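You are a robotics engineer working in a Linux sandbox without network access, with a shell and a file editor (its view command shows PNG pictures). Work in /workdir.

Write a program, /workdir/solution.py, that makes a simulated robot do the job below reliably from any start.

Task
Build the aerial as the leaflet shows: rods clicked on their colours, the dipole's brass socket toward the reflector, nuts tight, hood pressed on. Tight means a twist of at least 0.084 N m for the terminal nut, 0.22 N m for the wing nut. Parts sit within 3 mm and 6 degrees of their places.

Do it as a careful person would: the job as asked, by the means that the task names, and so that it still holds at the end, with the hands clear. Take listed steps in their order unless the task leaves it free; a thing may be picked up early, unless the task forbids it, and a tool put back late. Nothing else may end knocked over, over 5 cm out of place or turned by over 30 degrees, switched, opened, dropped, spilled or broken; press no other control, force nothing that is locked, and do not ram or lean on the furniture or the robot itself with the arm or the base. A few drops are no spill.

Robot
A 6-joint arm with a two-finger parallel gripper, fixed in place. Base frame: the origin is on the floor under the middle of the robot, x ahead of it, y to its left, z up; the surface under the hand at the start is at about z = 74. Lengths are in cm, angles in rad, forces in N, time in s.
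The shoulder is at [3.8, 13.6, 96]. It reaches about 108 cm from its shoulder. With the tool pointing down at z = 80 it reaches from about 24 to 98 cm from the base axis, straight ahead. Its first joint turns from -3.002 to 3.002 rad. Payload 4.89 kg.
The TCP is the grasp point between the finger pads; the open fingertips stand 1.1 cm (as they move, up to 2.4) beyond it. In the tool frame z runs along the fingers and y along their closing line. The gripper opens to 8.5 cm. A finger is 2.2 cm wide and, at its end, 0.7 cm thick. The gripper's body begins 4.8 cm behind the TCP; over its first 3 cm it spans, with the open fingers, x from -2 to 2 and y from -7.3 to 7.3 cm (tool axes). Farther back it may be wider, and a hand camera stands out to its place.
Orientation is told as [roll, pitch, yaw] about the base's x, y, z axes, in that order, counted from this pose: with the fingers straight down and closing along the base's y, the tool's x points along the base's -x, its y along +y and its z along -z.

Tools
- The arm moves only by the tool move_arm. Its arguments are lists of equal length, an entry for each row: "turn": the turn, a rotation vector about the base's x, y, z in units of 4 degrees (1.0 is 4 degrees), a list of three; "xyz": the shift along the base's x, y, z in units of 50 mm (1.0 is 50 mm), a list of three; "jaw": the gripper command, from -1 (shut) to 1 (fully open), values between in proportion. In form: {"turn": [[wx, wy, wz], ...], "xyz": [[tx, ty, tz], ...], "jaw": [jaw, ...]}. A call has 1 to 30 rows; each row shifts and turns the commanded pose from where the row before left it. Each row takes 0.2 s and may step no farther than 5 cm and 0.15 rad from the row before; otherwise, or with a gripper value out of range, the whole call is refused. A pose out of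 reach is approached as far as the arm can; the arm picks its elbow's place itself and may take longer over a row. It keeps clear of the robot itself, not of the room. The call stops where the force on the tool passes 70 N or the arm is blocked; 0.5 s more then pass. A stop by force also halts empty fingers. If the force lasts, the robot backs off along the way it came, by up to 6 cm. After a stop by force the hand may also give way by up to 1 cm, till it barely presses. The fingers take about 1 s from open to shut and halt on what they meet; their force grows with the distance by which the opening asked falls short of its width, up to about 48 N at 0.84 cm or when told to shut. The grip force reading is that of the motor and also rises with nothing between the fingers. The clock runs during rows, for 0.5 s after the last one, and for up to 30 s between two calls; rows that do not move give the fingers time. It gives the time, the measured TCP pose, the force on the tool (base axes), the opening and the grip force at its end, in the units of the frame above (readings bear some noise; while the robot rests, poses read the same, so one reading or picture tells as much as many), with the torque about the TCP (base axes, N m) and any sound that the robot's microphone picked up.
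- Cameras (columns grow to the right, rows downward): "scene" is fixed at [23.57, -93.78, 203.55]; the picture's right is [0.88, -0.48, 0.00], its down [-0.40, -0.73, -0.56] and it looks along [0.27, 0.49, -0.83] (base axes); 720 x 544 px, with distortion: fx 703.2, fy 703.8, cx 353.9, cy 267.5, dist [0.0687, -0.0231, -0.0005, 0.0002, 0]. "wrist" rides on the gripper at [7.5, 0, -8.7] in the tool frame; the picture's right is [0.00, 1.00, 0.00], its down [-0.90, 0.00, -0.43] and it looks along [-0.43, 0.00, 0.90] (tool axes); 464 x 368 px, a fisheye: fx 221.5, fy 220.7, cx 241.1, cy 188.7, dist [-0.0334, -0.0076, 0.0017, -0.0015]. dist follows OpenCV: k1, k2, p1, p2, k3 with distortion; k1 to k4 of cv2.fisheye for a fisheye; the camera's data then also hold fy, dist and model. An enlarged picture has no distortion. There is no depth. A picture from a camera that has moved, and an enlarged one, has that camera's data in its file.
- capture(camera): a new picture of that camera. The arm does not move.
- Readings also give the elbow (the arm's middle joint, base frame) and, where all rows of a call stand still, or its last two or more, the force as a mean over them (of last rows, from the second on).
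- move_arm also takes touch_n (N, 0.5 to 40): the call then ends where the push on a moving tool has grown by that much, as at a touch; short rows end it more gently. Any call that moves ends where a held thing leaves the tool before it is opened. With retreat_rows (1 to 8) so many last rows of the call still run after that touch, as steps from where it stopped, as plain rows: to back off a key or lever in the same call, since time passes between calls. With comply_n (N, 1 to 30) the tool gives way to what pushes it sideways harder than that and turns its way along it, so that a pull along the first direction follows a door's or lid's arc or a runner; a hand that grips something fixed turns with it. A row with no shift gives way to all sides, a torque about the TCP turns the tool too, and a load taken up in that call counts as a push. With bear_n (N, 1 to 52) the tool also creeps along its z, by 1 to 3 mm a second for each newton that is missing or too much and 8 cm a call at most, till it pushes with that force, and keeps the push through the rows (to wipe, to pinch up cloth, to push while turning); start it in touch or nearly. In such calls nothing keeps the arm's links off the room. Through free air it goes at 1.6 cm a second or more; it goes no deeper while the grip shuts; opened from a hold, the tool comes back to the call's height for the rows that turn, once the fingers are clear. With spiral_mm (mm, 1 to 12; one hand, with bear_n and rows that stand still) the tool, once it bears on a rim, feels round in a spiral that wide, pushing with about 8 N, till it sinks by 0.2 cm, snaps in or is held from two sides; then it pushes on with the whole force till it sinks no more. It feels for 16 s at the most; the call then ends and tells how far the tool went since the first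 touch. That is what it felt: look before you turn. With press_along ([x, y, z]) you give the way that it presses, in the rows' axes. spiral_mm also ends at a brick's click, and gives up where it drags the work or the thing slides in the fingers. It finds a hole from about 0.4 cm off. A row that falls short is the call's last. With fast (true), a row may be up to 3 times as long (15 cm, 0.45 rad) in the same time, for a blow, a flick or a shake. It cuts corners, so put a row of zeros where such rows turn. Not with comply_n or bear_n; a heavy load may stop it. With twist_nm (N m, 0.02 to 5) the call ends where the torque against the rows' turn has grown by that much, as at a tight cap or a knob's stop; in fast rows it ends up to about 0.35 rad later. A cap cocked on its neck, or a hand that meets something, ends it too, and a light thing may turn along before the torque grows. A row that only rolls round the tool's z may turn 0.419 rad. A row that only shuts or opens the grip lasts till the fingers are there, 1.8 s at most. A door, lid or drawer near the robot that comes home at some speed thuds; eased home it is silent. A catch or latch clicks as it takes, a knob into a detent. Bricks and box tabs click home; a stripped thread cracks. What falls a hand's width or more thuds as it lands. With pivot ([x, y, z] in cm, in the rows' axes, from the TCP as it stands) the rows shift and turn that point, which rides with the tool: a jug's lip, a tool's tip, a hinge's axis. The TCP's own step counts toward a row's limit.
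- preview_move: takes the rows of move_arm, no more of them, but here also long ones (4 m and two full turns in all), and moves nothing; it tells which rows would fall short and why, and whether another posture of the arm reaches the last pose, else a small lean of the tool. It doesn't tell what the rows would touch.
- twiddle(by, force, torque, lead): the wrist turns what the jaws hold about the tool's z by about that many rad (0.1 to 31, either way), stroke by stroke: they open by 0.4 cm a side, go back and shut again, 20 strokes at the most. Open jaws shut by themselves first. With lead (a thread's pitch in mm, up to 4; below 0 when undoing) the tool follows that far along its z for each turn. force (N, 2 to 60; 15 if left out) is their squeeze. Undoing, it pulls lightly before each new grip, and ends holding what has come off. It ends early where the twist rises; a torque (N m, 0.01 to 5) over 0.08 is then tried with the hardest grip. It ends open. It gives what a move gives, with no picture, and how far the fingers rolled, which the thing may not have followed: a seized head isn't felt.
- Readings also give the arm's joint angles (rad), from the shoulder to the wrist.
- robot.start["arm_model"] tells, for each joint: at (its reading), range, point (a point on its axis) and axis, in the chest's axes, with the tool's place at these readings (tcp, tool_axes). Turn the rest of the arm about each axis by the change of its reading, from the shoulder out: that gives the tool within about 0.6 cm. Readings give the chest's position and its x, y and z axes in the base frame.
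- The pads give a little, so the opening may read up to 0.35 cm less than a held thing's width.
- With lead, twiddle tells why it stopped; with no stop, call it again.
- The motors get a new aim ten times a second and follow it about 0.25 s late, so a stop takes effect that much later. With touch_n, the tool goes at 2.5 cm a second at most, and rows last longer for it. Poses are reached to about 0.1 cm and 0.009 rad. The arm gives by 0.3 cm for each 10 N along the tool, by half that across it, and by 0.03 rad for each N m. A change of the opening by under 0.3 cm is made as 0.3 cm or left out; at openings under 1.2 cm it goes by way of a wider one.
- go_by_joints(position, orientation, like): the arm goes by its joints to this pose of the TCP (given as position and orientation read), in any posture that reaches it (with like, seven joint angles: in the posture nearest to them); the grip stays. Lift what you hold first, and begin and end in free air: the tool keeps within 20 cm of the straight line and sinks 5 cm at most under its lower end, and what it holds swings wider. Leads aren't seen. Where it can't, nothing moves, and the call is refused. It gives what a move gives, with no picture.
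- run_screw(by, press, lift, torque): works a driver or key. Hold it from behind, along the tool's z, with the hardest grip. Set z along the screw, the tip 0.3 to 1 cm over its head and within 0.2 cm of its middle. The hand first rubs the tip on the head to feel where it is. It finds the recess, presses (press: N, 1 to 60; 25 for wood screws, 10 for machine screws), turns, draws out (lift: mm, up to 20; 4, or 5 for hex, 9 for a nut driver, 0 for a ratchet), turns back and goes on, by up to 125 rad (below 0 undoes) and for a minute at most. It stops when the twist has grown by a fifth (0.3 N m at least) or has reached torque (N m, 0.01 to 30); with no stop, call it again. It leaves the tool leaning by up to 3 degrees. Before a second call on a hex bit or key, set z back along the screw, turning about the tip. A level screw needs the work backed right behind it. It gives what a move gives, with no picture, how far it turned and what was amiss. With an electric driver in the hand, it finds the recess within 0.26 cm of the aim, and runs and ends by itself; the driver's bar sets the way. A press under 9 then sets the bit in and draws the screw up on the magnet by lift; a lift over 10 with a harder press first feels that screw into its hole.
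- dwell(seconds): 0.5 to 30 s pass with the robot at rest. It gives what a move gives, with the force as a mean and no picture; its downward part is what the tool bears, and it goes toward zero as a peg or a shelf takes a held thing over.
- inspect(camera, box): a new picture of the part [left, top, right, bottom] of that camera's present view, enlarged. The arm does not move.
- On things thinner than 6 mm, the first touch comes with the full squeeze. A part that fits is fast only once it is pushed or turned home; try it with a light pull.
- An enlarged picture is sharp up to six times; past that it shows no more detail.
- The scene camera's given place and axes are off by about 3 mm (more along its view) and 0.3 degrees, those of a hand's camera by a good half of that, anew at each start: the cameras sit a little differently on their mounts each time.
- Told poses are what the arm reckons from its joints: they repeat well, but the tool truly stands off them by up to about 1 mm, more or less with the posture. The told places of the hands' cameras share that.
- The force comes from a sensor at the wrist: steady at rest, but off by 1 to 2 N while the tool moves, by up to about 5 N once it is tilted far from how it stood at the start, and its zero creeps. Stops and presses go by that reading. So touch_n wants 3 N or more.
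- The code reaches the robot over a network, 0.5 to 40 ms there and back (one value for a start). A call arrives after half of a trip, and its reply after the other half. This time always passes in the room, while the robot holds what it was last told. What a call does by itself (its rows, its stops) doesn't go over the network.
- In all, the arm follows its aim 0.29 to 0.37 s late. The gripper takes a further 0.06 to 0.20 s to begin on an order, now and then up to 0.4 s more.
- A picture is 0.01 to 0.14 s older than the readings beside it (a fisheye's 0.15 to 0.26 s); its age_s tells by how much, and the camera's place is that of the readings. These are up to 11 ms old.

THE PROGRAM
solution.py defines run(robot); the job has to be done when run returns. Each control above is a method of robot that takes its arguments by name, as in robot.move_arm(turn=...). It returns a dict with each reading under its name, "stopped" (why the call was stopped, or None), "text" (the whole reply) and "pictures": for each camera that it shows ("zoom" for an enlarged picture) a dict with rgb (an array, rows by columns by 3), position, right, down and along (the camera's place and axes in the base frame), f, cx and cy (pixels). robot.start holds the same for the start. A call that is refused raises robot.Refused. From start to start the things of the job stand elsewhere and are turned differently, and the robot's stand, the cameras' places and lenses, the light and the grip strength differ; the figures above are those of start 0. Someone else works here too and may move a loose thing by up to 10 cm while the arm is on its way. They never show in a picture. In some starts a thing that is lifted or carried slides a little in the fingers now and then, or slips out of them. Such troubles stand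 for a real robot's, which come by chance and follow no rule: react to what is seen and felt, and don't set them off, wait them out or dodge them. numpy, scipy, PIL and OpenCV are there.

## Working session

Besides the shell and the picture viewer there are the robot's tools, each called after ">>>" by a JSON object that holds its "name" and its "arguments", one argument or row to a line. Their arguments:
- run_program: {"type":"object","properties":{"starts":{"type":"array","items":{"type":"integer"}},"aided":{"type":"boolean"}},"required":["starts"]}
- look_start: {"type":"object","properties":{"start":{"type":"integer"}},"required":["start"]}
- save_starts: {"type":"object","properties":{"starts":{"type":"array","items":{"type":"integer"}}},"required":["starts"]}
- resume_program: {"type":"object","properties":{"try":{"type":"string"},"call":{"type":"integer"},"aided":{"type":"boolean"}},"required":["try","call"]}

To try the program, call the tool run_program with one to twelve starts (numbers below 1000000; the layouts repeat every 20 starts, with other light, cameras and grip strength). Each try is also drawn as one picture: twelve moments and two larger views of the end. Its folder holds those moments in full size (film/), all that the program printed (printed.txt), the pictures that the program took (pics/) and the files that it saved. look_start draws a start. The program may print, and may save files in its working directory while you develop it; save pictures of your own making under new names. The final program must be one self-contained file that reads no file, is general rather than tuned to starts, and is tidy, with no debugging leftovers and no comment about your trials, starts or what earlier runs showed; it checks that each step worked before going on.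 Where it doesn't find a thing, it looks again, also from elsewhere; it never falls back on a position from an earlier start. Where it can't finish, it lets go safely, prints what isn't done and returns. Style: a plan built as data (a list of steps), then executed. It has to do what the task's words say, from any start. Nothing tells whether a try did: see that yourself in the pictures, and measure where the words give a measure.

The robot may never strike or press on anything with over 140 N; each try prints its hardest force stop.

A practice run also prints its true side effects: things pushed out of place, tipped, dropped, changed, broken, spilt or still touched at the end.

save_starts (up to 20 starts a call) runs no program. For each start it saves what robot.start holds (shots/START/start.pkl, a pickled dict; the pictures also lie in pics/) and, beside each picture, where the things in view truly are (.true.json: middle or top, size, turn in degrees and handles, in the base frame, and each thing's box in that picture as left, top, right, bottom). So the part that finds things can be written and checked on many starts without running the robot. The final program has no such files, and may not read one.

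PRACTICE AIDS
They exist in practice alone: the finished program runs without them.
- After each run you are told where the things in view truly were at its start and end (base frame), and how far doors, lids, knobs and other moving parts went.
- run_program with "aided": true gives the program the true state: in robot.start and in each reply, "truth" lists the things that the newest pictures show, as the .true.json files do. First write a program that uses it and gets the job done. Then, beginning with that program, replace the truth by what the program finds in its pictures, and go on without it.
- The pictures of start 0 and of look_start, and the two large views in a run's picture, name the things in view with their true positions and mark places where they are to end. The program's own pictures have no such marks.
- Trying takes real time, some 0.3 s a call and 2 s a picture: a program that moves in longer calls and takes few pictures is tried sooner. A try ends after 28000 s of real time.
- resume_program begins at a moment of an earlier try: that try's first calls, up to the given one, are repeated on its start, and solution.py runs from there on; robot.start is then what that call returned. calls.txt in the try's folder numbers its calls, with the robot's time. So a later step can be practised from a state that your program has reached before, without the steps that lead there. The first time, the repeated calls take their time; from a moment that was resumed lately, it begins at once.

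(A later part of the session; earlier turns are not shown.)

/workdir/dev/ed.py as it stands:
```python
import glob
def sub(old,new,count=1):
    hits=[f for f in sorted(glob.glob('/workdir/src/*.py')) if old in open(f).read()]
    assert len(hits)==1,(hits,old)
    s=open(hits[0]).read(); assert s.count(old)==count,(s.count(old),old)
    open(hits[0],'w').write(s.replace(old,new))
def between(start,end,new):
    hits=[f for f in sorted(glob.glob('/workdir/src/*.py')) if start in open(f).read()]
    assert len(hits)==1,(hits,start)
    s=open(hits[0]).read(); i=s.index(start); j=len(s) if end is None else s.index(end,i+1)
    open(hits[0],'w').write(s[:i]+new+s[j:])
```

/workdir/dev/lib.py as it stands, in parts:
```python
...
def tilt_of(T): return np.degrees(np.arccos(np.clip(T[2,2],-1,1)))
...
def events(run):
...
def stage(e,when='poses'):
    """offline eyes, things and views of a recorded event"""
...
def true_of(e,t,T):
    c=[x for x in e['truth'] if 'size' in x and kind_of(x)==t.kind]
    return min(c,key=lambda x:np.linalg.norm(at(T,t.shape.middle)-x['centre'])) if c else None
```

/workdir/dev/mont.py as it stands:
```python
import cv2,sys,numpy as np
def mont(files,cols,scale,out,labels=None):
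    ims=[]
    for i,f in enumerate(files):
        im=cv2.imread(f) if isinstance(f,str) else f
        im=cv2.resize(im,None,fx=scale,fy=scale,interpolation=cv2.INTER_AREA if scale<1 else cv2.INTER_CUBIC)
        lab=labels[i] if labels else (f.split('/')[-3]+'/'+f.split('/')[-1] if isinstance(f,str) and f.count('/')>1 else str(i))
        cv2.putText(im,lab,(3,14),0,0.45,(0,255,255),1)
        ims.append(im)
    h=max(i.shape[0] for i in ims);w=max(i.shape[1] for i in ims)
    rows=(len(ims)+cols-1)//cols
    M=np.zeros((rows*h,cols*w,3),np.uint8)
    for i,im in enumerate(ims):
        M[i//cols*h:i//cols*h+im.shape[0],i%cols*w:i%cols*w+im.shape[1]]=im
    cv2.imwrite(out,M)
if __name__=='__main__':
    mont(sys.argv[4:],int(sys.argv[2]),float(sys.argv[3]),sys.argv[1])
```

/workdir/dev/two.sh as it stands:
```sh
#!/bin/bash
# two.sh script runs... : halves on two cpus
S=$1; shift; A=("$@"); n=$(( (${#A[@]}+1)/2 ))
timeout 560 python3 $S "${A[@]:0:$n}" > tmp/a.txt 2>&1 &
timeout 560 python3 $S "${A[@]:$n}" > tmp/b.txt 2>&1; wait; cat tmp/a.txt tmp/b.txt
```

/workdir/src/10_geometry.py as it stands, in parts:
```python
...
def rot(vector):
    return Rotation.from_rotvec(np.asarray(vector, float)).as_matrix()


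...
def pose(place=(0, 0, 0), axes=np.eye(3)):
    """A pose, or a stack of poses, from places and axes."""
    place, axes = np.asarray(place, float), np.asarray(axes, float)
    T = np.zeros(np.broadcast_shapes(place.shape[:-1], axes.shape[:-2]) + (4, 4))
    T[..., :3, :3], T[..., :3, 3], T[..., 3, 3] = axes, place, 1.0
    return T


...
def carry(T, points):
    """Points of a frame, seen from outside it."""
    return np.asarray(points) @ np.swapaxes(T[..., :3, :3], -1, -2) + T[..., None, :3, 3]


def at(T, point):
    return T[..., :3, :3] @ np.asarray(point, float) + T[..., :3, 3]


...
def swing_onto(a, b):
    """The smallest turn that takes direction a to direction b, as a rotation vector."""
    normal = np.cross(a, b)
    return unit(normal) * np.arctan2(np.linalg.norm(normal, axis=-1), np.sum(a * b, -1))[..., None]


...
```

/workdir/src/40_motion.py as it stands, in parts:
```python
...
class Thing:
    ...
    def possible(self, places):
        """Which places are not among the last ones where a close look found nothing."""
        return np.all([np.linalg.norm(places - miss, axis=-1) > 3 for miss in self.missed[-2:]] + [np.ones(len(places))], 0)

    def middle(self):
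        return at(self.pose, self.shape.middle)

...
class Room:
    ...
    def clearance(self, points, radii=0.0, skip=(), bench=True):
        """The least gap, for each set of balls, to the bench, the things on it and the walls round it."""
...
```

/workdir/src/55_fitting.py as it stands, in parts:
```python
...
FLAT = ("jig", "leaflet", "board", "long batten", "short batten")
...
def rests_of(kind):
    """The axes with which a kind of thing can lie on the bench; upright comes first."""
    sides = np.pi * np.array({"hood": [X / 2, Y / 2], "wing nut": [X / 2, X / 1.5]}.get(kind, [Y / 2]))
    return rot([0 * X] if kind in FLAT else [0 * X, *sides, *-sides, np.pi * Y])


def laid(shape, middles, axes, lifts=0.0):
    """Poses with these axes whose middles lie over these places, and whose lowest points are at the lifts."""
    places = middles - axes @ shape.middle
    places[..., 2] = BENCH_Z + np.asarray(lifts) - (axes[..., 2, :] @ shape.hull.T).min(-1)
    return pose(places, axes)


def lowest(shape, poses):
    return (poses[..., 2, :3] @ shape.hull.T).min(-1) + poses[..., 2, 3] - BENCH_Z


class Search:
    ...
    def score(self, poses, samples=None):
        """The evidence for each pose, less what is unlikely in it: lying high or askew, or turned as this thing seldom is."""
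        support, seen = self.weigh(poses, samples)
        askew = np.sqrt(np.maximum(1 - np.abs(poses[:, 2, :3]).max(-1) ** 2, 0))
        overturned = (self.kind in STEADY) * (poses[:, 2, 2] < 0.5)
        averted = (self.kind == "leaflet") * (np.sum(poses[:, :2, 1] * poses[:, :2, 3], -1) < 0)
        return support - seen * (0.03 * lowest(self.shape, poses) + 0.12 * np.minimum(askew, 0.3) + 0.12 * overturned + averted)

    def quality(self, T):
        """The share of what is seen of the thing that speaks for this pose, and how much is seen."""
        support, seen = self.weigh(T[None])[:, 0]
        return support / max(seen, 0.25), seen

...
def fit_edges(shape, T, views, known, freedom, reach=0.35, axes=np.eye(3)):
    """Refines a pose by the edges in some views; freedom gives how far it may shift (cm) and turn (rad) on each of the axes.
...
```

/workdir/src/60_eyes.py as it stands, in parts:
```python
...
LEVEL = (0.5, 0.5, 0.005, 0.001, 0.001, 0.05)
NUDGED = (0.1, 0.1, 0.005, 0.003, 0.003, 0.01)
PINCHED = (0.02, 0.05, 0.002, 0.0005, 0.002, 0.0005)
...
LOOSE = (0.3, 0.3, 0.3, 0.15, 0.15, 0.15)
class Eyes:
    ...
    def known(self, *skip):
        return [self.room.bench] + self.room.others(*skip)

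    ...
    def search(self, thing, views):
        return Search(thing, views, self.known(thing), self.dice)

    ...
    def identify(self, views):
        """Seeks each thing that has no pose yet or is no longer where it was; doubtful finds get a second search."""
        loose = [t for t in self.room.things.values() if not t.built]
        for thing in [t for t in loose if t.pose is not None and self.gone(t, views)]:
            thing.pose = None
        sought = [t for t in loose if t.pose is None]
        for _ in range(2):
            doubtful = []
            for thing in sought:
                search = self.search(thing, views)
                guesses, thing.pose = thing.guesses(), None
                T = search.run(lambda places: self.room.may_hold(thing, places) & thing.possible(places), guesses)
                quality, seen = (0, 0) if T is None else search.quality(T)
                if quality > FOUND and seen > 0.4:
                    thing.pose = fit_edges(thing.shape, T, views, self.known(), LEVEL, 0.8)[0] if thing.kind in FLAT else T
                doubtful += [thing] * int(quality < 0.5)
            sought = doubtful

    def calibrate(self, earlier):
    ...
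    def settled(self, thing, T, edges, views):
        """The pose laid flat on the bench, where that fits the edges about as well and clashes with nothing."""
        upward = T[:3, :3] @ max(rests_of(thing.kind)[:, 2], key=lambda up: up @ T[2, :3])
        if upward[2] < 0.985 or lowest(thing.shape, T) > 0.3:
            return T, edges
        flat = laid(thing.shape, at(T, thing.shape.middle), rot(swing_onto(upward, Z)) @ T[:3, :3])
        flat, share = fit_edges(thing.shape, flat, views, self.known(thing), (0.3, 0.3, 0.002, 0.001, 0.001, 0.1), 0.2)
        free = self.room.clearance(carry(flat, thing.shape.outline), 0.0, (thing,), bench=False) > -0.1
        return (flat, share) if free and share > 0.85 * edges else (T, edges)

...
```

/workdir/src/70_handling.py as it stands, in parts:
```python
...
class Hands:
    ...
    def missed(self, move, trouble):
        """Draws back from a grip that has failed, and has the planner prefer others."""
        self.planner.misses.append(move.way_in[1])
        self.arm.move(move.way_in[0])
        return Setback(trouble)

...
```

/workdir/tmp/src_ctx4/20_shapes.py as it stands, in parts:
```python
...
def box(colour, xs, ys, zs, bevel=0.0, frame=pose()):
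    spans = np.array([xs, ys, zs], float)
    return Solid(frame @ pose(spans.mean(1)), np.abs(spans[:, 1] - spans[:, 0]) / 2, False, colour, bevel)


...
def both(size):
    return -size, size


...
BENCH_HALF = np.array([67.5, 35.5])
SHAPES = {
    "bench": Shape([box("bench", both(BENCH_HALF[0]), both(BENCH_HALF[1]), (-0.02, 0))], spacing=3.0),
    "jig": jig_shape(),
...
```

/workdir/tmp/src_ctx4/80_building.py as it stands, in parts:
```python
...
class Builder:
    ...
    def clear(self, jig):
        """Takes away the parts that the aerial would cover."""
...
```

View /workdir/tmp/m1.png

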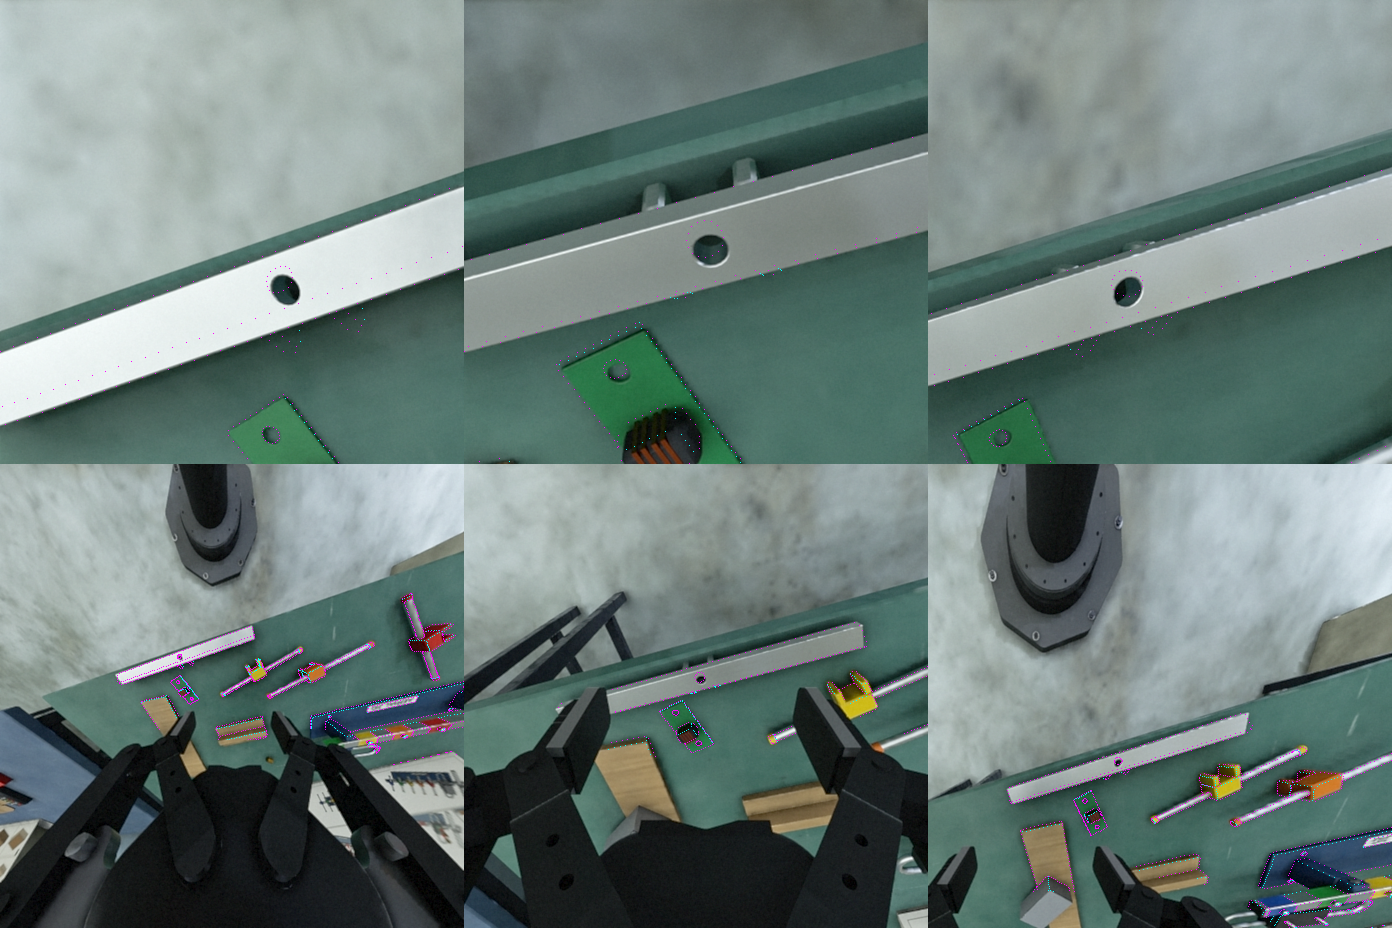

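```bash
cd /workdir; python3 - <<'E'
import sys; sys.path.insert(0,'dev')
from ed import *
sub('''box("bench", both(BENCH_HALF[0]), both(BENCH_HALF[1]), (-0.02, 0))''','''box("bench", *map(both, BENCH_HALF - 1.2), (-0.02, 0))''')
sub('''                    thing.pose = fit_edges(thing.shape, T, views, self.known(), LEVEL, 0.8)[0] if thing.kind in FLAT else T
                doubtful += [thing] * int(quality < 0.5)
            sought = doubtful
''','''                    thing.pose = self.aligned(thing, T, views) if thing.kind in FLAT else T
                doubtful += [thing] * int(quality < 0.5)
            sought = doubtful
        for thing in [t for t in sought if t.pose is None]:
            thing.missed.clear()

    def aligned(self, thing, T, views):
        """Draws the pose of a flat thing onto its edges. The leaflet's print misleads, so it is tried from several places."""
        if thing.kind == "leaflet":
            fits = [fit_edges(thing.shape, T @ pose(step * Y), views, self.known(), LEVEL, 1.5) for step in np.arange(-4.5, 2, 1.5)]
            T = max(fits, key=lambda fit: fit[1])[0]
        return fit_edges(thing.shape, T, views, self.known(), LEVEL, 0.8)[0]
''')
sub('''        """Which places are not among the last ones where a close look found nothing."""
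        return np.all([np.linalg.norm(places - miss, axis=-1) > 3 for miss in self.missed[-2:]] + [np.ones(len(places))], 0)''',
'''        """Which places are not among those where a close look found nothing."""
        return np.all([np.linalg.norm(places - miss, axis=-1) > 3 for miss in self.missed] + [np.ones(len(places))], 0)''')
E
cat > dev/t28.py <<'E'
exec(open('/workdir/dev/lib.py').read())
for run in sys.argv[1:]:
  for e in events(run):
    if e['what']!='study' or len(e['shots'])<6 or not e['result'] or None in e['files']: continue
    E,TH,V=stage(e,'after'); t=TH[e['name']]; t.pose=e['poses'][t.name]; before=t.middle(); close,wide=V[1::2],V[::2]
    views=close+wide if t.shape.radius>4 else close
    S=E.search(t,views); T=S.run(lambda p:np.linalg.norm(p-before,axis=-1)<3+.3*t.shape.radius,[t.pose],2000)
    T1,sh=fit_edges(t.shape,T,views,E.known(t),LOOSE); tr=true_of(e,t,T1)
    up=T1[:3,:3]@max(rests_of(t.kind)[:,2],key=lambda up:up@T1[2,:3])
    F=laid(t.shape,at(T1,t.shape.middle),rot(swing_onto(up,Z))@T1[:3,:3]); F,sf=fit_edges(t.shape,F,views,E.known(t),(.3,.3,.002,.001,.001,.1),.5)
    c=lambda T:E.room.clearance(carry(T,t.shape.outline),0.,(t,),bench=False); er=lambda T:np.linalg.norm(at(T,t.shape.middle)-tr['centre']) if tr else -1
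    print(run[-2:],'%4d %-11s true %3s | free %3d lift %.2f sh %.2f q %.2f err %.2f gap %.2f | flat %3d sh %.2f q %.2f err %.2f gap %.2f'%(e['n'],t.name,tr and tr['tilt'],round(tilt_of(T1)),lowest(t.shape,T1),sh,S.quality(T1)[0],er(T1),c(T1),round(tilt_of(F)),sf,S.quality(F)[0],er(F),c(F)),flush=True)
E
timeout 570 dev/two.sh dev/t28.py runs/037_start62 runs/037_start63 runs/037_start66 runs/037_start69
```

```text
62  377 wing nut    true  90 | free  90 lift -0.01 sh 0.57 q 0.85 err 0.16 gap 3.00 | flat  90 sh 0.56 q 0.85 err 0.16 gap 3.00
62  386 first nut   true  90 | free  90 lift 0.04 sh 0.68 q 0.77 err 0.18 gap 3.00 | flat  90 sh 0.68 q 0.79 err 0.16 gap 3.00
62  395 second nut  true  90 | free  90 lift 0.02 sh 0.60 q 0.79 err 0.19 gap 2.96 | flat  90 sh 0.59 q 0.80 err 0.18 gap 2.97
62  404 red rod     true  90 | free  88 lift -0.04 sh 0.66 q 0.81 err 0.19 gap 2.52 | flat  90 sh 0.60 q 0.81 err 0.18 gap 2.51
62  426 yellow rod  true  90 | free  89 lift 0.02 sh 0.58 q 0.81 err 0.16 gap 0.13 | flat  90 sh 0.58 q 0.79 err 0.15 gap 0.09
62  447 green rod   true  90 | free  87 lift 0.01 sh 0.58 q 0.85 err 0.23 gap 0.21 | flat  90 sh 0.53 q 0.84 err 0.21 gap 0.08
62  499 reflector   true   0 | free   1 lift -0.05 sh 0.84 q 0.92 err 0.14 gap 0.61 | flat   0 sh 0.83 q 0.92 err 0.15 gap 0.65
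62  521 wing nut    true  90 | free  90 lift -0.01 sh 0.57 q 0.88 err 0.15 gap 3.00 | flat  90 sh 0.57 q 0.88 err 0.15 gap 3.00
62  543 wing nut    true   0 | free   1 lift -0.02 sh 0.46 q 0.83 err 0.12 gap 3.00 | flat   0 sh 0.45 q 0.82 err 0.12 gap 3.00
62  646 dipole      true   0 | free   1 lift -0.02 sh 0.49 q 0.82 err 0.20 gap 0.44 | flat   0 sh 0.49 q 0.83 err 0.20 gap 0.42
62  667 dipole      true   0 | free   1 lift -0.06 sh 0.55 q 0.82 err 0.15 gap 3.00 | flat   0 sh 0.53 q 0.82 err 0.15 gap 3.00
62  701 balun       true   0 | free   1 lift -0.11 sh 0.55 q 0.66 err 0.19 gap 3.00 | flat   0 sh 0.50 q 0.66 err 0.24 gap 3.00
62  724 first nut   true  90 | free  90 lift 0.04 sh 0.75 q 0.82 err 0.18 gap 3.00 | flat  90 sh 0.71 q 0.83 err 0.16 gap 3.00
62  746 first nut   true   0 | free   0 lift 0.05 sh 0.72 q 0.68 err 0.17 gap 3.00 | flat   0 sh 0.66 q 0.62 err 0.14 gap 3.00
62  821 second nut  true  90 | free  90 lift 0.01 sh 0.73 q 0.79 err 0.19 gap 2.96 | flat  90 sh 0.69 q 0.79 err 0.18 gap 2.97
62  843 second nut  true   0 | free 180 lift 0.01 sh 0.63 q 0.73 err 0.16 gap 3.00 | flat 180 sh 0.65 q 0.71 err 0.15 gap 3.00
62  926 hood        true   0 | free   0 lift -0.09 sh 0.73 q 0.90 err 0.15 gap 2.56 | flat   0 sh 0.62 q 0.90 err 0.17 gap 2.55
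62  958 red rod     true   0 | free   0 lift 0.06 sh 0.58 q 0.81 err 0.13 gap 3.00 | flat   0 sh 0.58 q 0.82 err 0.12 gap 3.00
62  988 orange rod  true  90 | free  87 lift -0.01 sh 0.63 q 0.70 err 0.17 gap 0.16 | flat  90 sh 0.60 q 0.72 err 0.15 gap 0.15
62 1010 orange rod  true   0 | free   1 lift 0.03 sh 0.56 q 0.71 err 0.10 gap 3.00 | flat   0 sh 0.55 q 0.71 err 0.09 gap 3.00
62 1042 yellow rod  true  90 | free  88 lift 0.00 sh 0.56 q 0.81 err 0.16 gap 3.00 | flat  90 sh 0.56 q 0.80 err 0.16 gap 3.00
62 1064 yellow rod  true   0 | free   0 lift 0.02 sh 0.58 q 0.82 err 0.15 gap 3.00 | flat   0 sh 0.58 q 0.82 err 0.15 gap 3.00
62 1095 green rod   true   0 | free   1 lift 0.04 sh 0.56 q 0.81 err 0.21 gap 3.00 | flat   0 sh 0.53 q 0.81 err 0.20 gap 3.00
62 1126 blue rod    true  90 | free  88 lift 0.04 sh 0.59 q 0.78 err 0.14 gap 3.00 | flat  90 sh 0.55 q 0.80 err 0.11 gap 3.00
62 1147 blue rod    true   0 | free   1 lift 0.04 sh 0.55 q 0.84 err 0.14 gap 3.00 | flat   0 sh 0.51 q 0.85 err 0.11 gap 3.00
63   50 wing nut    true  90 | free  91 lift -0.07 sh 0.55 q 0.75 err 0.13 gap 3.00 | flat  90 sh 0.51 q 0.68 err 0.09 gap 3.00
63   59 first nut   true  90 | free  90 lift -0.04 sh 0.65 q 0.75 err 0.19 gap 3.00 | flat 180 sh 0.20 q 0.59 err 0.31 gap 3.00
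63   68 second nut  true  90 | free  89 lift -0.15 sh 0.62 q 0.86 err 0.15 gap 2.86 | flat  90 sh 0.46 q 0.85 err 0.14 gap 2.79
63   77 orange rod  true  90 | free  86 lift -0.11 sh 0.53 q 0.78 err 0.17 gap 1.42 | flat  90 sh 0.52 q 0.79 err 0.17 gap 1.43
63  101 yellow rod  true  90 | free  86 lift 0.48 sh 0.54 q 0.64 err 0.18 gap -0.06 | flat  90 sh 0.28 q 0.52 err 0.68 gap -0.06
63  123 blue rod    true  90 | free  88 lift -0.09 sh 0.57 q 0.88 err 0.14 gap 3.00 | flat  90 sh 0.55 q 0.86 err 0.14 gap 3.00
63  145 reflector   true   0 | free   0 lift 0.05 sh 0.76 q 0.75 err 0.14 gap 2.25 | flat   0 sh 0.74 q 0.76 err 0.12 gap 2.20
63  161 reflector   true   0 | free  40 lift -0.11 sh 0.48 q 0.78 err 0.69 gap 1.29 | flat   0 sh 0.64 q 0.82 err 0.61 gap 1.34
63  177 reflector   true   0 | free   1 lift -0.06 sh 0.78 q 0.85 err 0.18 gap 0.22 | flat   0 sh 0.76 q 0.85 err 0.17 gap 0.22
63  199 wing nut    true  90 | free  89 lift -0.06 sh 0.56 q 0.83 err 0.11 gap 3.00 | flat  90 sh 0.50 q 0.82 err 0.07 gap 3.00
63  222 wing nut    true   0 | free   1 lift -0.05 sh 0.60 q 0.84 err 0.20 gap 3.00 | flat   0 sh 0.59 q 0.82 err 0.19 gap 3.00
66   50 wing nut    true  90 | free  91 lift -0.03 sh 0.49 q 0.89 err 0.09 gap 1.73 | flat  90 sh 0.50 q 0.89 err 0.07 gap 1.74
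66   59 first nut   true  90 | free  88 lift 0.81 sh 0.63 q 0.87 err 0.12 gap 0.05 | flat  90 sh 0.31 q 0.63 err 0.81 gap -0.40
66   68 second nut  true  90 | free  89 lift -0.02 sh 0.73 q 0.78 err 0.08 gap 3.00 | flat  90 sh 0.72 q 0.79 err 0.08 gap 3.00
66   77 red rod     true  90 | free  88 lift -0.01 sh 0.55 q 0.80 err 0.09 gap 1.20 | flat  90 sh 0.55 q 0.80 err 0.09 gap 1.18
66   99 yellow rod  true  90 | free  89 lift -0.01 sh 0.56 q 0.84 err 0.08 gap 1.02 | flat  90 sh 0.58 q 0.84 err 0.08 gap 1.01
66  116 green rod   true  90 | free  89 lift -0.01 sh 0.51 q 0.85 err 0.09 gap 1.02 | flat  90 sh 0.52 q 0.85 err 0.08 gap 1.01
66  138 reflector   true  10 | free  10 lift -0.04 sh 0.84 q 0.92 err 0.15 gap -0.01 | flat   0 sh 0.34 q 0.70 err 0.97 gap -0.63
66  160 wing nut    true  90 | free  89 lift -0.04 sh 0.49 q 0.90 err 0.10 gap 1.74 | flat  90 sh 0.49 q 0.89 err 0.08 gap 1.74
66  181 wing nut    true   0 | free   1 lift -0.04 sh 0.57 q 0.84 err 0.15 gap 3.00 | flat   0 sh 0.59 q 0.80 err 0.14 gap 3.00
66  279 dipole      true   0 | free   1 lift -0.03 sh 0.48 q 0.87 err 0.14 gap 3.00 | flat   0 sh 0.47 q 0.87 err 0.14 gap 3.00
66  317 balun       true   0 | free   1 lift -0.14 sh 0.55 q 0.69 err 0.17 gap 3.00 | flat   0 sh 0.46 q 0.64 err 0.15 gap 3.00
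66  340 first nut   true  90 | free  89 lift 0.77 sh 0.63 q 0.85 err 0.13 gap 0.02 | flat  90 sh 0.27 q 0.63 err 0.80 gap -0.40
66  362 first nut   true  90 | free  92 lift -0.12 sh 0.58 q 0.90 err 0.16 gap 3.00 | flat  90 sh 0.46 q 0.82 err 0.14 gap 3.00
66  384 first nut   true   0 | free 180 lift 0.02 sh 0.57 q 0.75 err 0.11 gap 3.00 | flat 180 sh 0.57 q 0.74 err 0.10 gap 3.00
66  458 second nut  true  90 | free  90 lift 0.00 sh 0.67 q 0.76 err 0.07 gap 3.00 | flat  90 sh 0.64 q 0.80 err 0.07 gap 3.00
66  495 second nut  true  90 | free  90 lift -0.11 sh 0.61 q 0.15 err 0.19 gap 3.00 | flat  90 sh 0.54 q 0.18 err 0.17 gap 3.00
66  516 second nut  true   0 | free 180 lift 0.00 sh 0.59 q 0.77 err 0.11 gap 3.00 | flat 180 sh 0.59 q 0.76 err 0.11 gap 3.00
66  615 hood        true   0 | free   1 lift -0.14 sh 0.69 q 0.92 err 0.13 gap 3.00 | flat   0 sh 0.56 q 0.92 err 0.10 gap 3.00
66  653 red rod     true   0 | free   0 lift -0.02 sh 0.50 q 0.76 err 0.08 gap 3.00 | flat   0 sh 0.51 q 0.76 err 0.08 gap 3.00
66  688 orange rod  true  90 | free  88 lift -0.03 sh 0.59 q 0.67 err 0.10 gap 0.18 | flat  90 sh 0.57 q 0.68 err 0.09 gap 0.11
66  710 orange rod  true   0 | free   2 lift 0.04 sh 0.51 q 0.68 err 0.11 gap 3.00 | flat   0 sh 0.50 q 0.66 err 0.07 gap 3.00
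66  745 yellow rod  true   0 | free   0 lift 0.04 sh 0.57 q 0.76 err 0.10 gap 1.52 | flat   0 sh 0.57 q 0.76 err 0.08 gap 1.49
66  766 yellow rod  true   0 | free   2 lift 0.00 sh 0.61 q 0.81 err 0.14 gap 3.00 | flat   0 sh 0.58 q 0.81 err 0.13 gap 3.00
66  802 green rod   true   0 | free   1 lift -0.02 sh 0.53 q 0.85 err 0.04 gap 3.00 | flat   0 sh 0.53 q 0.85 err 0.04 gap 3.00
66  835 blue rod    true   0 | free   0 lift 1.22 sh 0.56 q 0.70 err 0.13 gap 0.02 | flat   0 sh 0.25 q 0.14 err 1.21 gap -0.51
69   50 wing nut    true  90 | free  90 lift 0.02 sh 0.55 q 0.65 err 0.11 gap 3.00 | flat  90 sh 0.55 q 0.67 err 0.12 gap 3.00
69   59 first nut   true  90 | free  90 lift -0.03 sh 0.56 q 0.81 err 0.12 gap 3.00 | flat  90 sh 0.58 q 0.81 err 0.12 gap 3.00
69   68 second nut  true  90 | free  89 lift 0.06 sh 0.58 q 0.87 err 0.12 gap 2.00 | flat  90 sh 0.54 q 0.81 err 0.09 gap 1.97
69   77 red rod     true  90 | free  91 lift 0.03 sh 0.62 q 0.80 err 0.08 gap 1.98 | flat  90 sh 0.60 q 0.80 err 0.07 gap 1.97
69   99 red rod     true  90 | free  89 lift 0.04 sh 0.64 q 0.80 err 0.10 gap 3.00 | flat  90 sh 0.61 q 0.79 err 0.09 gap 3.00
69  121 green rod   true  90 | free  89 lift -0.03 sh 0.52 q 0.83 err 0.13 gap 0.12 | flat  90 sh 0.54 q 0.85 err 0.13 gap 0.09
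69  143 reflector   true   0 | free   0 lift 0.02 sh 0.87 q 0.81 err 0.08 gap 0.52 | flat   0 sh 0.86 q 0.81 err 0.08 gap 0.53
69  165 wing nut    true  90 | free  90 lift 0.01 sh 0.60 q 0.56 err 0.10 gap 3.00 | flat  90 sh 0.59 q 0.55 err 0.10 gap 3.00
69  186 wing nut    true   0 | free   0 lift -0.02 sh 0.61 q 0.50 err 0.15 gap 3.00 | flat   0 sh 0.60 q 0.52 err 0.15 gap 3.00
69  282 dipole      true  46 | free  47 lift 0.08 sh 0.47 q 0.77 err 0.10 gap 0.13 | flat  90 sh 0.23 q 0.40 err 0.38 gap -0.68
69  314 balun       true   0 | free   1 lift -0.08 sh 0.62 q 0.69 err 0.11 gap 3.00 | flat   0 sh 0.58 q 0.67 err 0.10 gap 3.00
69  352 balun       true   0 | free   1 lift 0.01 sh 0.52 q 0.68 err 0.13 gap 0.27 | flat   0 sh 0.54 q 0.69 err 0.11 gap 0.28
69  375 first nut   true  90 | free  90 lift 0.02 sh 0.70 q 0.86 err 0.08 gap 3.00 | flat  90 sh 0.66 q 0.85 err 0.07 gap 3.00
69  397 first nut   true   0 | free 180 lift 0.03 sh 0.59 q 0.67 err 0.12 gap 3.00 | flat 180 sh 0.60 q 0.65 err 0.10 gap 3.00
69  472 second nut  true  90 | free  90 lift -0.00 sh 0.67 q 0.84 err 0.07 gap 1.99 | flat  90 sh 0.67 q 0.87 err 0.06 gap 2.00
69  494 second nut  true  90 | free  90 lift -0.04 sh 0.60 q 0.72 err 0.11 gap 3.00 | flat  90 sh 0.59 q 0.76 err 0.09 gap 3.00
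69  516 second nut  true   0 | free   0 lift -0.03 sh 0.66 q 0.68 err 0.09 gap 3.00 | flat   0 sh 0.69 q 0.67 err 0.09 gap 3.00
69  554 second nut  true  90 | free  90 lift -0.02 sh 0.64 q 0.71 err 0.13 gap 3.00 | flat  90 sh 0.63 q 0.71 err 0.13 gap 3.00
69  576 second nut  true  90 | free  89 lift -0.02 sh 0.63 q 0.67 err 0.11 gap 3.00 | flat  90 sh 0.55 q 0.62 err 0.13 gap 3.00
69  614 second nut  true  90 | free  90 lift -0.02 sh 0.53 q 0.79 err 0.09 gap 3.00 | flat  90 sh 0.59 q 0.72 err 0.09 gap 3.00
69  636 second nut  true  90 | free  91 lift -0.03 sh 0.56 q 0.80 err 0.13 gap 3.00 | flat  90 sh 0.59 q 0.74 err 0.14 gap 3.00
69  658 second nut  true   0 | free   0 lift 0.03 sh 0.66 q 0.73 err 0.11 gap 3.00 | flat   0 sh 0.68 q 0.67 err 0.09 gap 3.00
69  758 hood        true   0 | free   0 lift -0.07 sh 0.75 q 0.89 err 0.11 gap 1.89 | flat   0 sh 0.64 q 0.89 err 0.11 gap 1.88
69  790 red rod     true   0 | free   0 lift 0.06 sh 0.57 q 0.79 err 0.08 gap 3.00 | flat   0 sh 0.57 q 0.78 err 0.06 gap 3.00
69  828 orange rod  true  90 | free  88 lift 0.02 sh 0.63 q 0.78 err 0.13 gap 1.86 | flat  90 sh 0.59 q 0.77 err 0.10 gap 1.86
69  850 orange rod  true   0 | free   0 lift 0.05 sh 0.58 q 0.73 err 0.13 gap 3.00 | flat   0 sh 0.57 q 0.73 err 0.12 gap 3.00
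69  882 yellow rod  true  90 | free  89 lift 0.02 sh 0.63 q 0.78 err 0.13 gap 1.91 | flat  90 sh 0.59 q 0.78 err 0.11 gap 1.90
69  904 yellow rod  true  90 | free  88 lift -0.04 sh 0.59 q 0.80 err 0.10 gap 3.00 | flat  90 sh 0.57 q 0.78 err 0.11 gap 3.00
69  918 yellow rod  true  90 | free  88 lift -0.00 sh 0.57 q 0.80 err 0.14 gap 3.00 | flat  90 sh 0.58 q 0.78 err 0.14 gap 3.00
69  941 yellow rod  true   0 | free   0 lift 0.05 sh 0.60 q 0.80 err 0.14 gap 3.00 | flat   0 sh 0.55 q 0.79 err 0.14 gap 3.00
69  979 yellow rod  true  90 | free  88 lift 0.02 sh 0.60 q 0.79 err 0.08 gap 1.18 | flat  90 sh 0.59 q 0.78 err 0.06 gap 1.15
69 1001 yellow rod  true   0 | free   0 lift 0.11 sh 0.62 q 0.81 err 0.16 gap 3.00 | flat   0 sh 0.57 q 0.80 err 0.11 gap 3.00
69 1044 yellow rod  true   0 | free   1 lift 0.10 sh 0.56 q 0.75 err 0.13 gap 3.00 | flat   0 sh 0.45 q 0.73 err 0.05 gap 3.00
69 1080 green rod   true  90 | free  86 lift -0.13 sh 0.53 q 0.83 err 0.14 gap 3.00 | flat  90 sh 0.54 q 0.83 err 0.13 gap 3.00
69 1102 green rod   true  90 | free  87 lift -0.08 sh 0.51 q 0.81 err 0.15 gap 3.00 | flat  90 sh 0.51 q 0.78 err 0.17 gap 3.00
69 1116 green rod   true  90 | free  85 lift -0.13 sh 0.50 q 0.80 err 0.11 gap 3.00 | flat  90 sh 0.47 q 0.78 err 0.13 gap 3.00
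69 1138 green rod   true  90 | free  86 lift -0.10 sh 0.52 q 0.80 err 0.10 gap 3.00 | flat  90 sh 0.51 q 0.78 err 0.12 gap 3.00
69 1152 green rod   true  90 | free  86 lift -0.11 sh 0.51 q 0.81 err 0.14 gap 3.00 | flat  90 sh 0.49 q 0.79 err 0.16 gap 3.00
69 1166 green rod   true  90 | free  87 lift -0.07 sh 0.54 q 0.81 err 0.16 gap 3.00 | flat  90 sh 0.50 q 0.79 err 0.18 gap 3.00
69 1189 green rod   true  90 | free  87 lift -0.04 sh 0.57 q 0.79 err 0.11 gap 3.00 | flat  90 sh 0.54 q 0.80 err 0.09 gap 3.00
69 1212 green rod   true   0 | free   2 lift 0.04 sh 0.50 q 0.77 err 0.14 gap 3.00 | flat   0 sh 0.47 q 0.78 err 0.14 gap 3.00
69 1244 blue rod    true  90 | free  87 lift -0.00 sh 0.59 q 0.78 err 0.14 gap 0.20 | flat  90 sh 0.52 q 0.74 err 0.09 gap -0.11
69 1266 blue rod    true   0 | free   1 lift 0.07 sh 0.56 q 0.84 err 0.12 gap 3.00 | flat   0 sh 0.52 q 0.83 err 0.10 gap 3.00
```

```bash
cd /workdir; python3 - <<'E'
import sys; sys.path.insert(0,'dev')
from ed import *
between('''        upward = T[:3, :3] @ max(rests_of(thing.kind)[:, 2]''','''        free = self.room.clearance(carry(flat''','''        upward = T[:3, :3] @ max(rests_of(thing.kind)[:, 2], key=lambda up: up @ T[2, :3])
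        swing = swing_onto(upward, Z)
        flat = laid(thing.shape, at(T, thing.shape.middle), rot(swing) @ T[:3, :3])
        flat, share = fit_edges(thing.shape, flat, views, self.known(thing), FLUSH, 0.2 + 1.5 * np.linalg.norm(swing))
''')
sub('''NUDGED = (''','''FLUSH = (0.5, 0.5, 0.002, 0.001, 0.001, 0.1)
NUDGED = (''')
E
cat > dev/t29.py <<'E'
exec(open('/workdir/dev/lib.py').read())
for run in sys.argv[1:]:
  for e in events(run):
    if e['what']!='study' or len(e['shots'])<6 or not e['result'] or None in e['files'] or e['name']!='reflector': continue
    E,TH,V=stage(e,'after'); t=TH[e['name']]; t.pose=e['poses'][t.name]; before=t.middle(); close,wide=V[1::2],V[::2]
    views=close+wide if t.shape.radius>4 else close; s=''
    for seed in range(5):
        E.dice=np.random.default_rng(seed)
        S=E.search(t,views); T=S.run(lambda p:np.linalg.norm(p-before,axis=-1)<3+.3*t.shape.radius,[t.pose],2000)
        T1,sh=fit_edges(t.shape,T,views,E.known(t),LOOSE); F,sf=E.settled(t,T1,sh,views); tr=true_of(e,t,T1)
        s+=' | %d>%d>%d %.2f>%.2f e%.2f'%(round(tilt_of(T)),round(tilt_of(T1)),round(tilt_of(F)),sh,sf,np.linalg.norm(at(F,t.shape.middle)-tr['centre']))
    print(run[-2:],e['n'],tr['tilt'],s,flush=True)
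E
timeout 570 dev/two.sh dev/t29.py runs/037_start63 runs/037_start62 runs/037_start66 runs/037_start69
```

```text
63 145 0  | 0>0>0 0.76>0.74 e0.12 | 0>0>0 0.76>0.73 e0.12 | 0>0>0 0.75>0.73 e0.12 | 0>0>0 0.75>0.74 e0.12 | 0>0>0 0.76>0.73 e0.12
63 161 0  | 0>1>0 0.76>0.75 e0.10 | 45>40>0 0.48>0.64 e0.61 | 1>1>0 0.76>0.75 e0.10 | 0>1>0 0.76>0.75 e0.10 | 0>1>0 0.76>0.75 e0.10
63 177 0  | 1>1>0 0.78>0.76 e0.17 | 0>1>0 0.78>0.76 e0.17 | 0>1>0 0.78>0.76 e0.17 | 1>1>0 0.78>0.76 e0.17 | 0>1>0 0.78>0.76 e0.17
62 499 0  | 0>1>0 0.84>0.84 e0.15 | 2>1>0 0.84>0.84 e0.15 | 1>1>0 0.84>0.84 e0.15 | 0>1>0 0.84>0.84 e0.15 | 0>1>0 0.84>0.84 e0.15
66 138 10  | 10>10>10 0.84>0.84 e0.15 | 9>10>10 0.84>0.84 e0.15 | 9>10>10 0.84>0.84 e0.15 | 33>32>32 0.50>0.50 e0.49 | 8>10>10 0.84>0.84 e0.15
69 143 0  | 0>0>0 0.87>0.86 e0.08 | 0>0>0 0.87>0.86 e0.08 | 0>0>0 0.87>0.86 e0.08 | 0>0>0 0.87>0.86 e0.08 | 0>0>0 0.87>0.86 e0.08
```

```bash
cd /workdir; python3 - <<'E'
import sys; sys.path.insert(0,'dev')
from ed import *
sub('''        return support - seen * (0.03 * lowest(self.shape, poses) + 0.12 * np.minimum(askew, 0.3) + 0.12 * overturned + averted)
''','''        rolled = (self.kind == "reflector") * np.abs(poses[:, 2, 0] * poses[:, 2, 2])
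        return support - seen * (0.03 * lowest(self.shape, poses) + 0.12 * (np.minimum(askew, 0.3) + overturned) + 0.3 * rolled + averted)
''')
E
sed -i 's/for seed in range(5)/for seed in range(8)/; s/ %.2f>%.2f e%.2f/ %.2f e%.2f/; s/,sh,sf,np/,sf,np/' dev/t29.py
timeout 570 dev/two.sh dev/t29.py runs/037_start63 runs/037_start62 runs/037_start66 runs/037_start69
```

```text
63 145 0  | 0>0>0 0.74 e0.12 | 0>0>0 0.73 e0.12 | 0>0>0 0.73 e0.12 | 0>0>0 0.74 e0.12 | 0>0>0 0.73 e0.12 | 0>0>0 0.73 e0.12 | 0>0>0 0.73 e0.12 | 0>0>0 0.73 e0.12
63 161 0  | 0>1>0 0.75 e0.10 | 0>1>0 0.75 e0.10 | 0>1>0 0.75 e0.10 | 1>1>0 0.75 e0.10 | 0>1>0 0.75 e0.10 | 0>1>0 0.75 e0.10 | 0>1>0 0.75 e0.10 | 0>1>0 0.75 e0.10
63 177 0  | 1>1>0 0.76 e0.17 | 0>1>0 0.76 e0.17 | 0>1>0 0.76 e0.17 | 1>1>0 0.76 e0.17 | 0>1>0 0.76 e0.17 | 1>1>0 0.76 e0.17 | 0>1>0 0.76 e0.17 | 0>1>0 0.76 e0.17
62 499 0  | 0>1>0 0.84 e0.15 | 0>1>0 0.84 e0.15 | 1>1>0 0.84 e0.15 | 0>1>0 0.84 e0.15 | 0>1>0 0.84 e0.15 | 0>1>0 0.84 e0.15 | 0>1>0 0.84 e0.15 | 0>1>0 0.84 e0.15
66 138 10  | 10>10>10 0.84 e0.15 | 9>10>10 0.84 e0.15 | 9>10>10 0.84 e0.15 | 9>10>10 0.84 e0.15 | 10>10>10 0.84 e0.15 | 10>10>10 0.84 e0.15 | 8>10>10 0.84 e0.15 | 9>10>10 0.84 e0.15
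69 143 0  | 0>0>0 0.86 e0.08 | 0>0>0 0.86 e0.08 | 0>0>0 0.86 e0.08 | 0>0>0 0.86 e0.08 | 0>0>0 0.86 e0.08 | 0>0>0 0.86 e0.08 | 0>0>0 0.86 e0.08 | 0>0>0 0.86 e0.08
```

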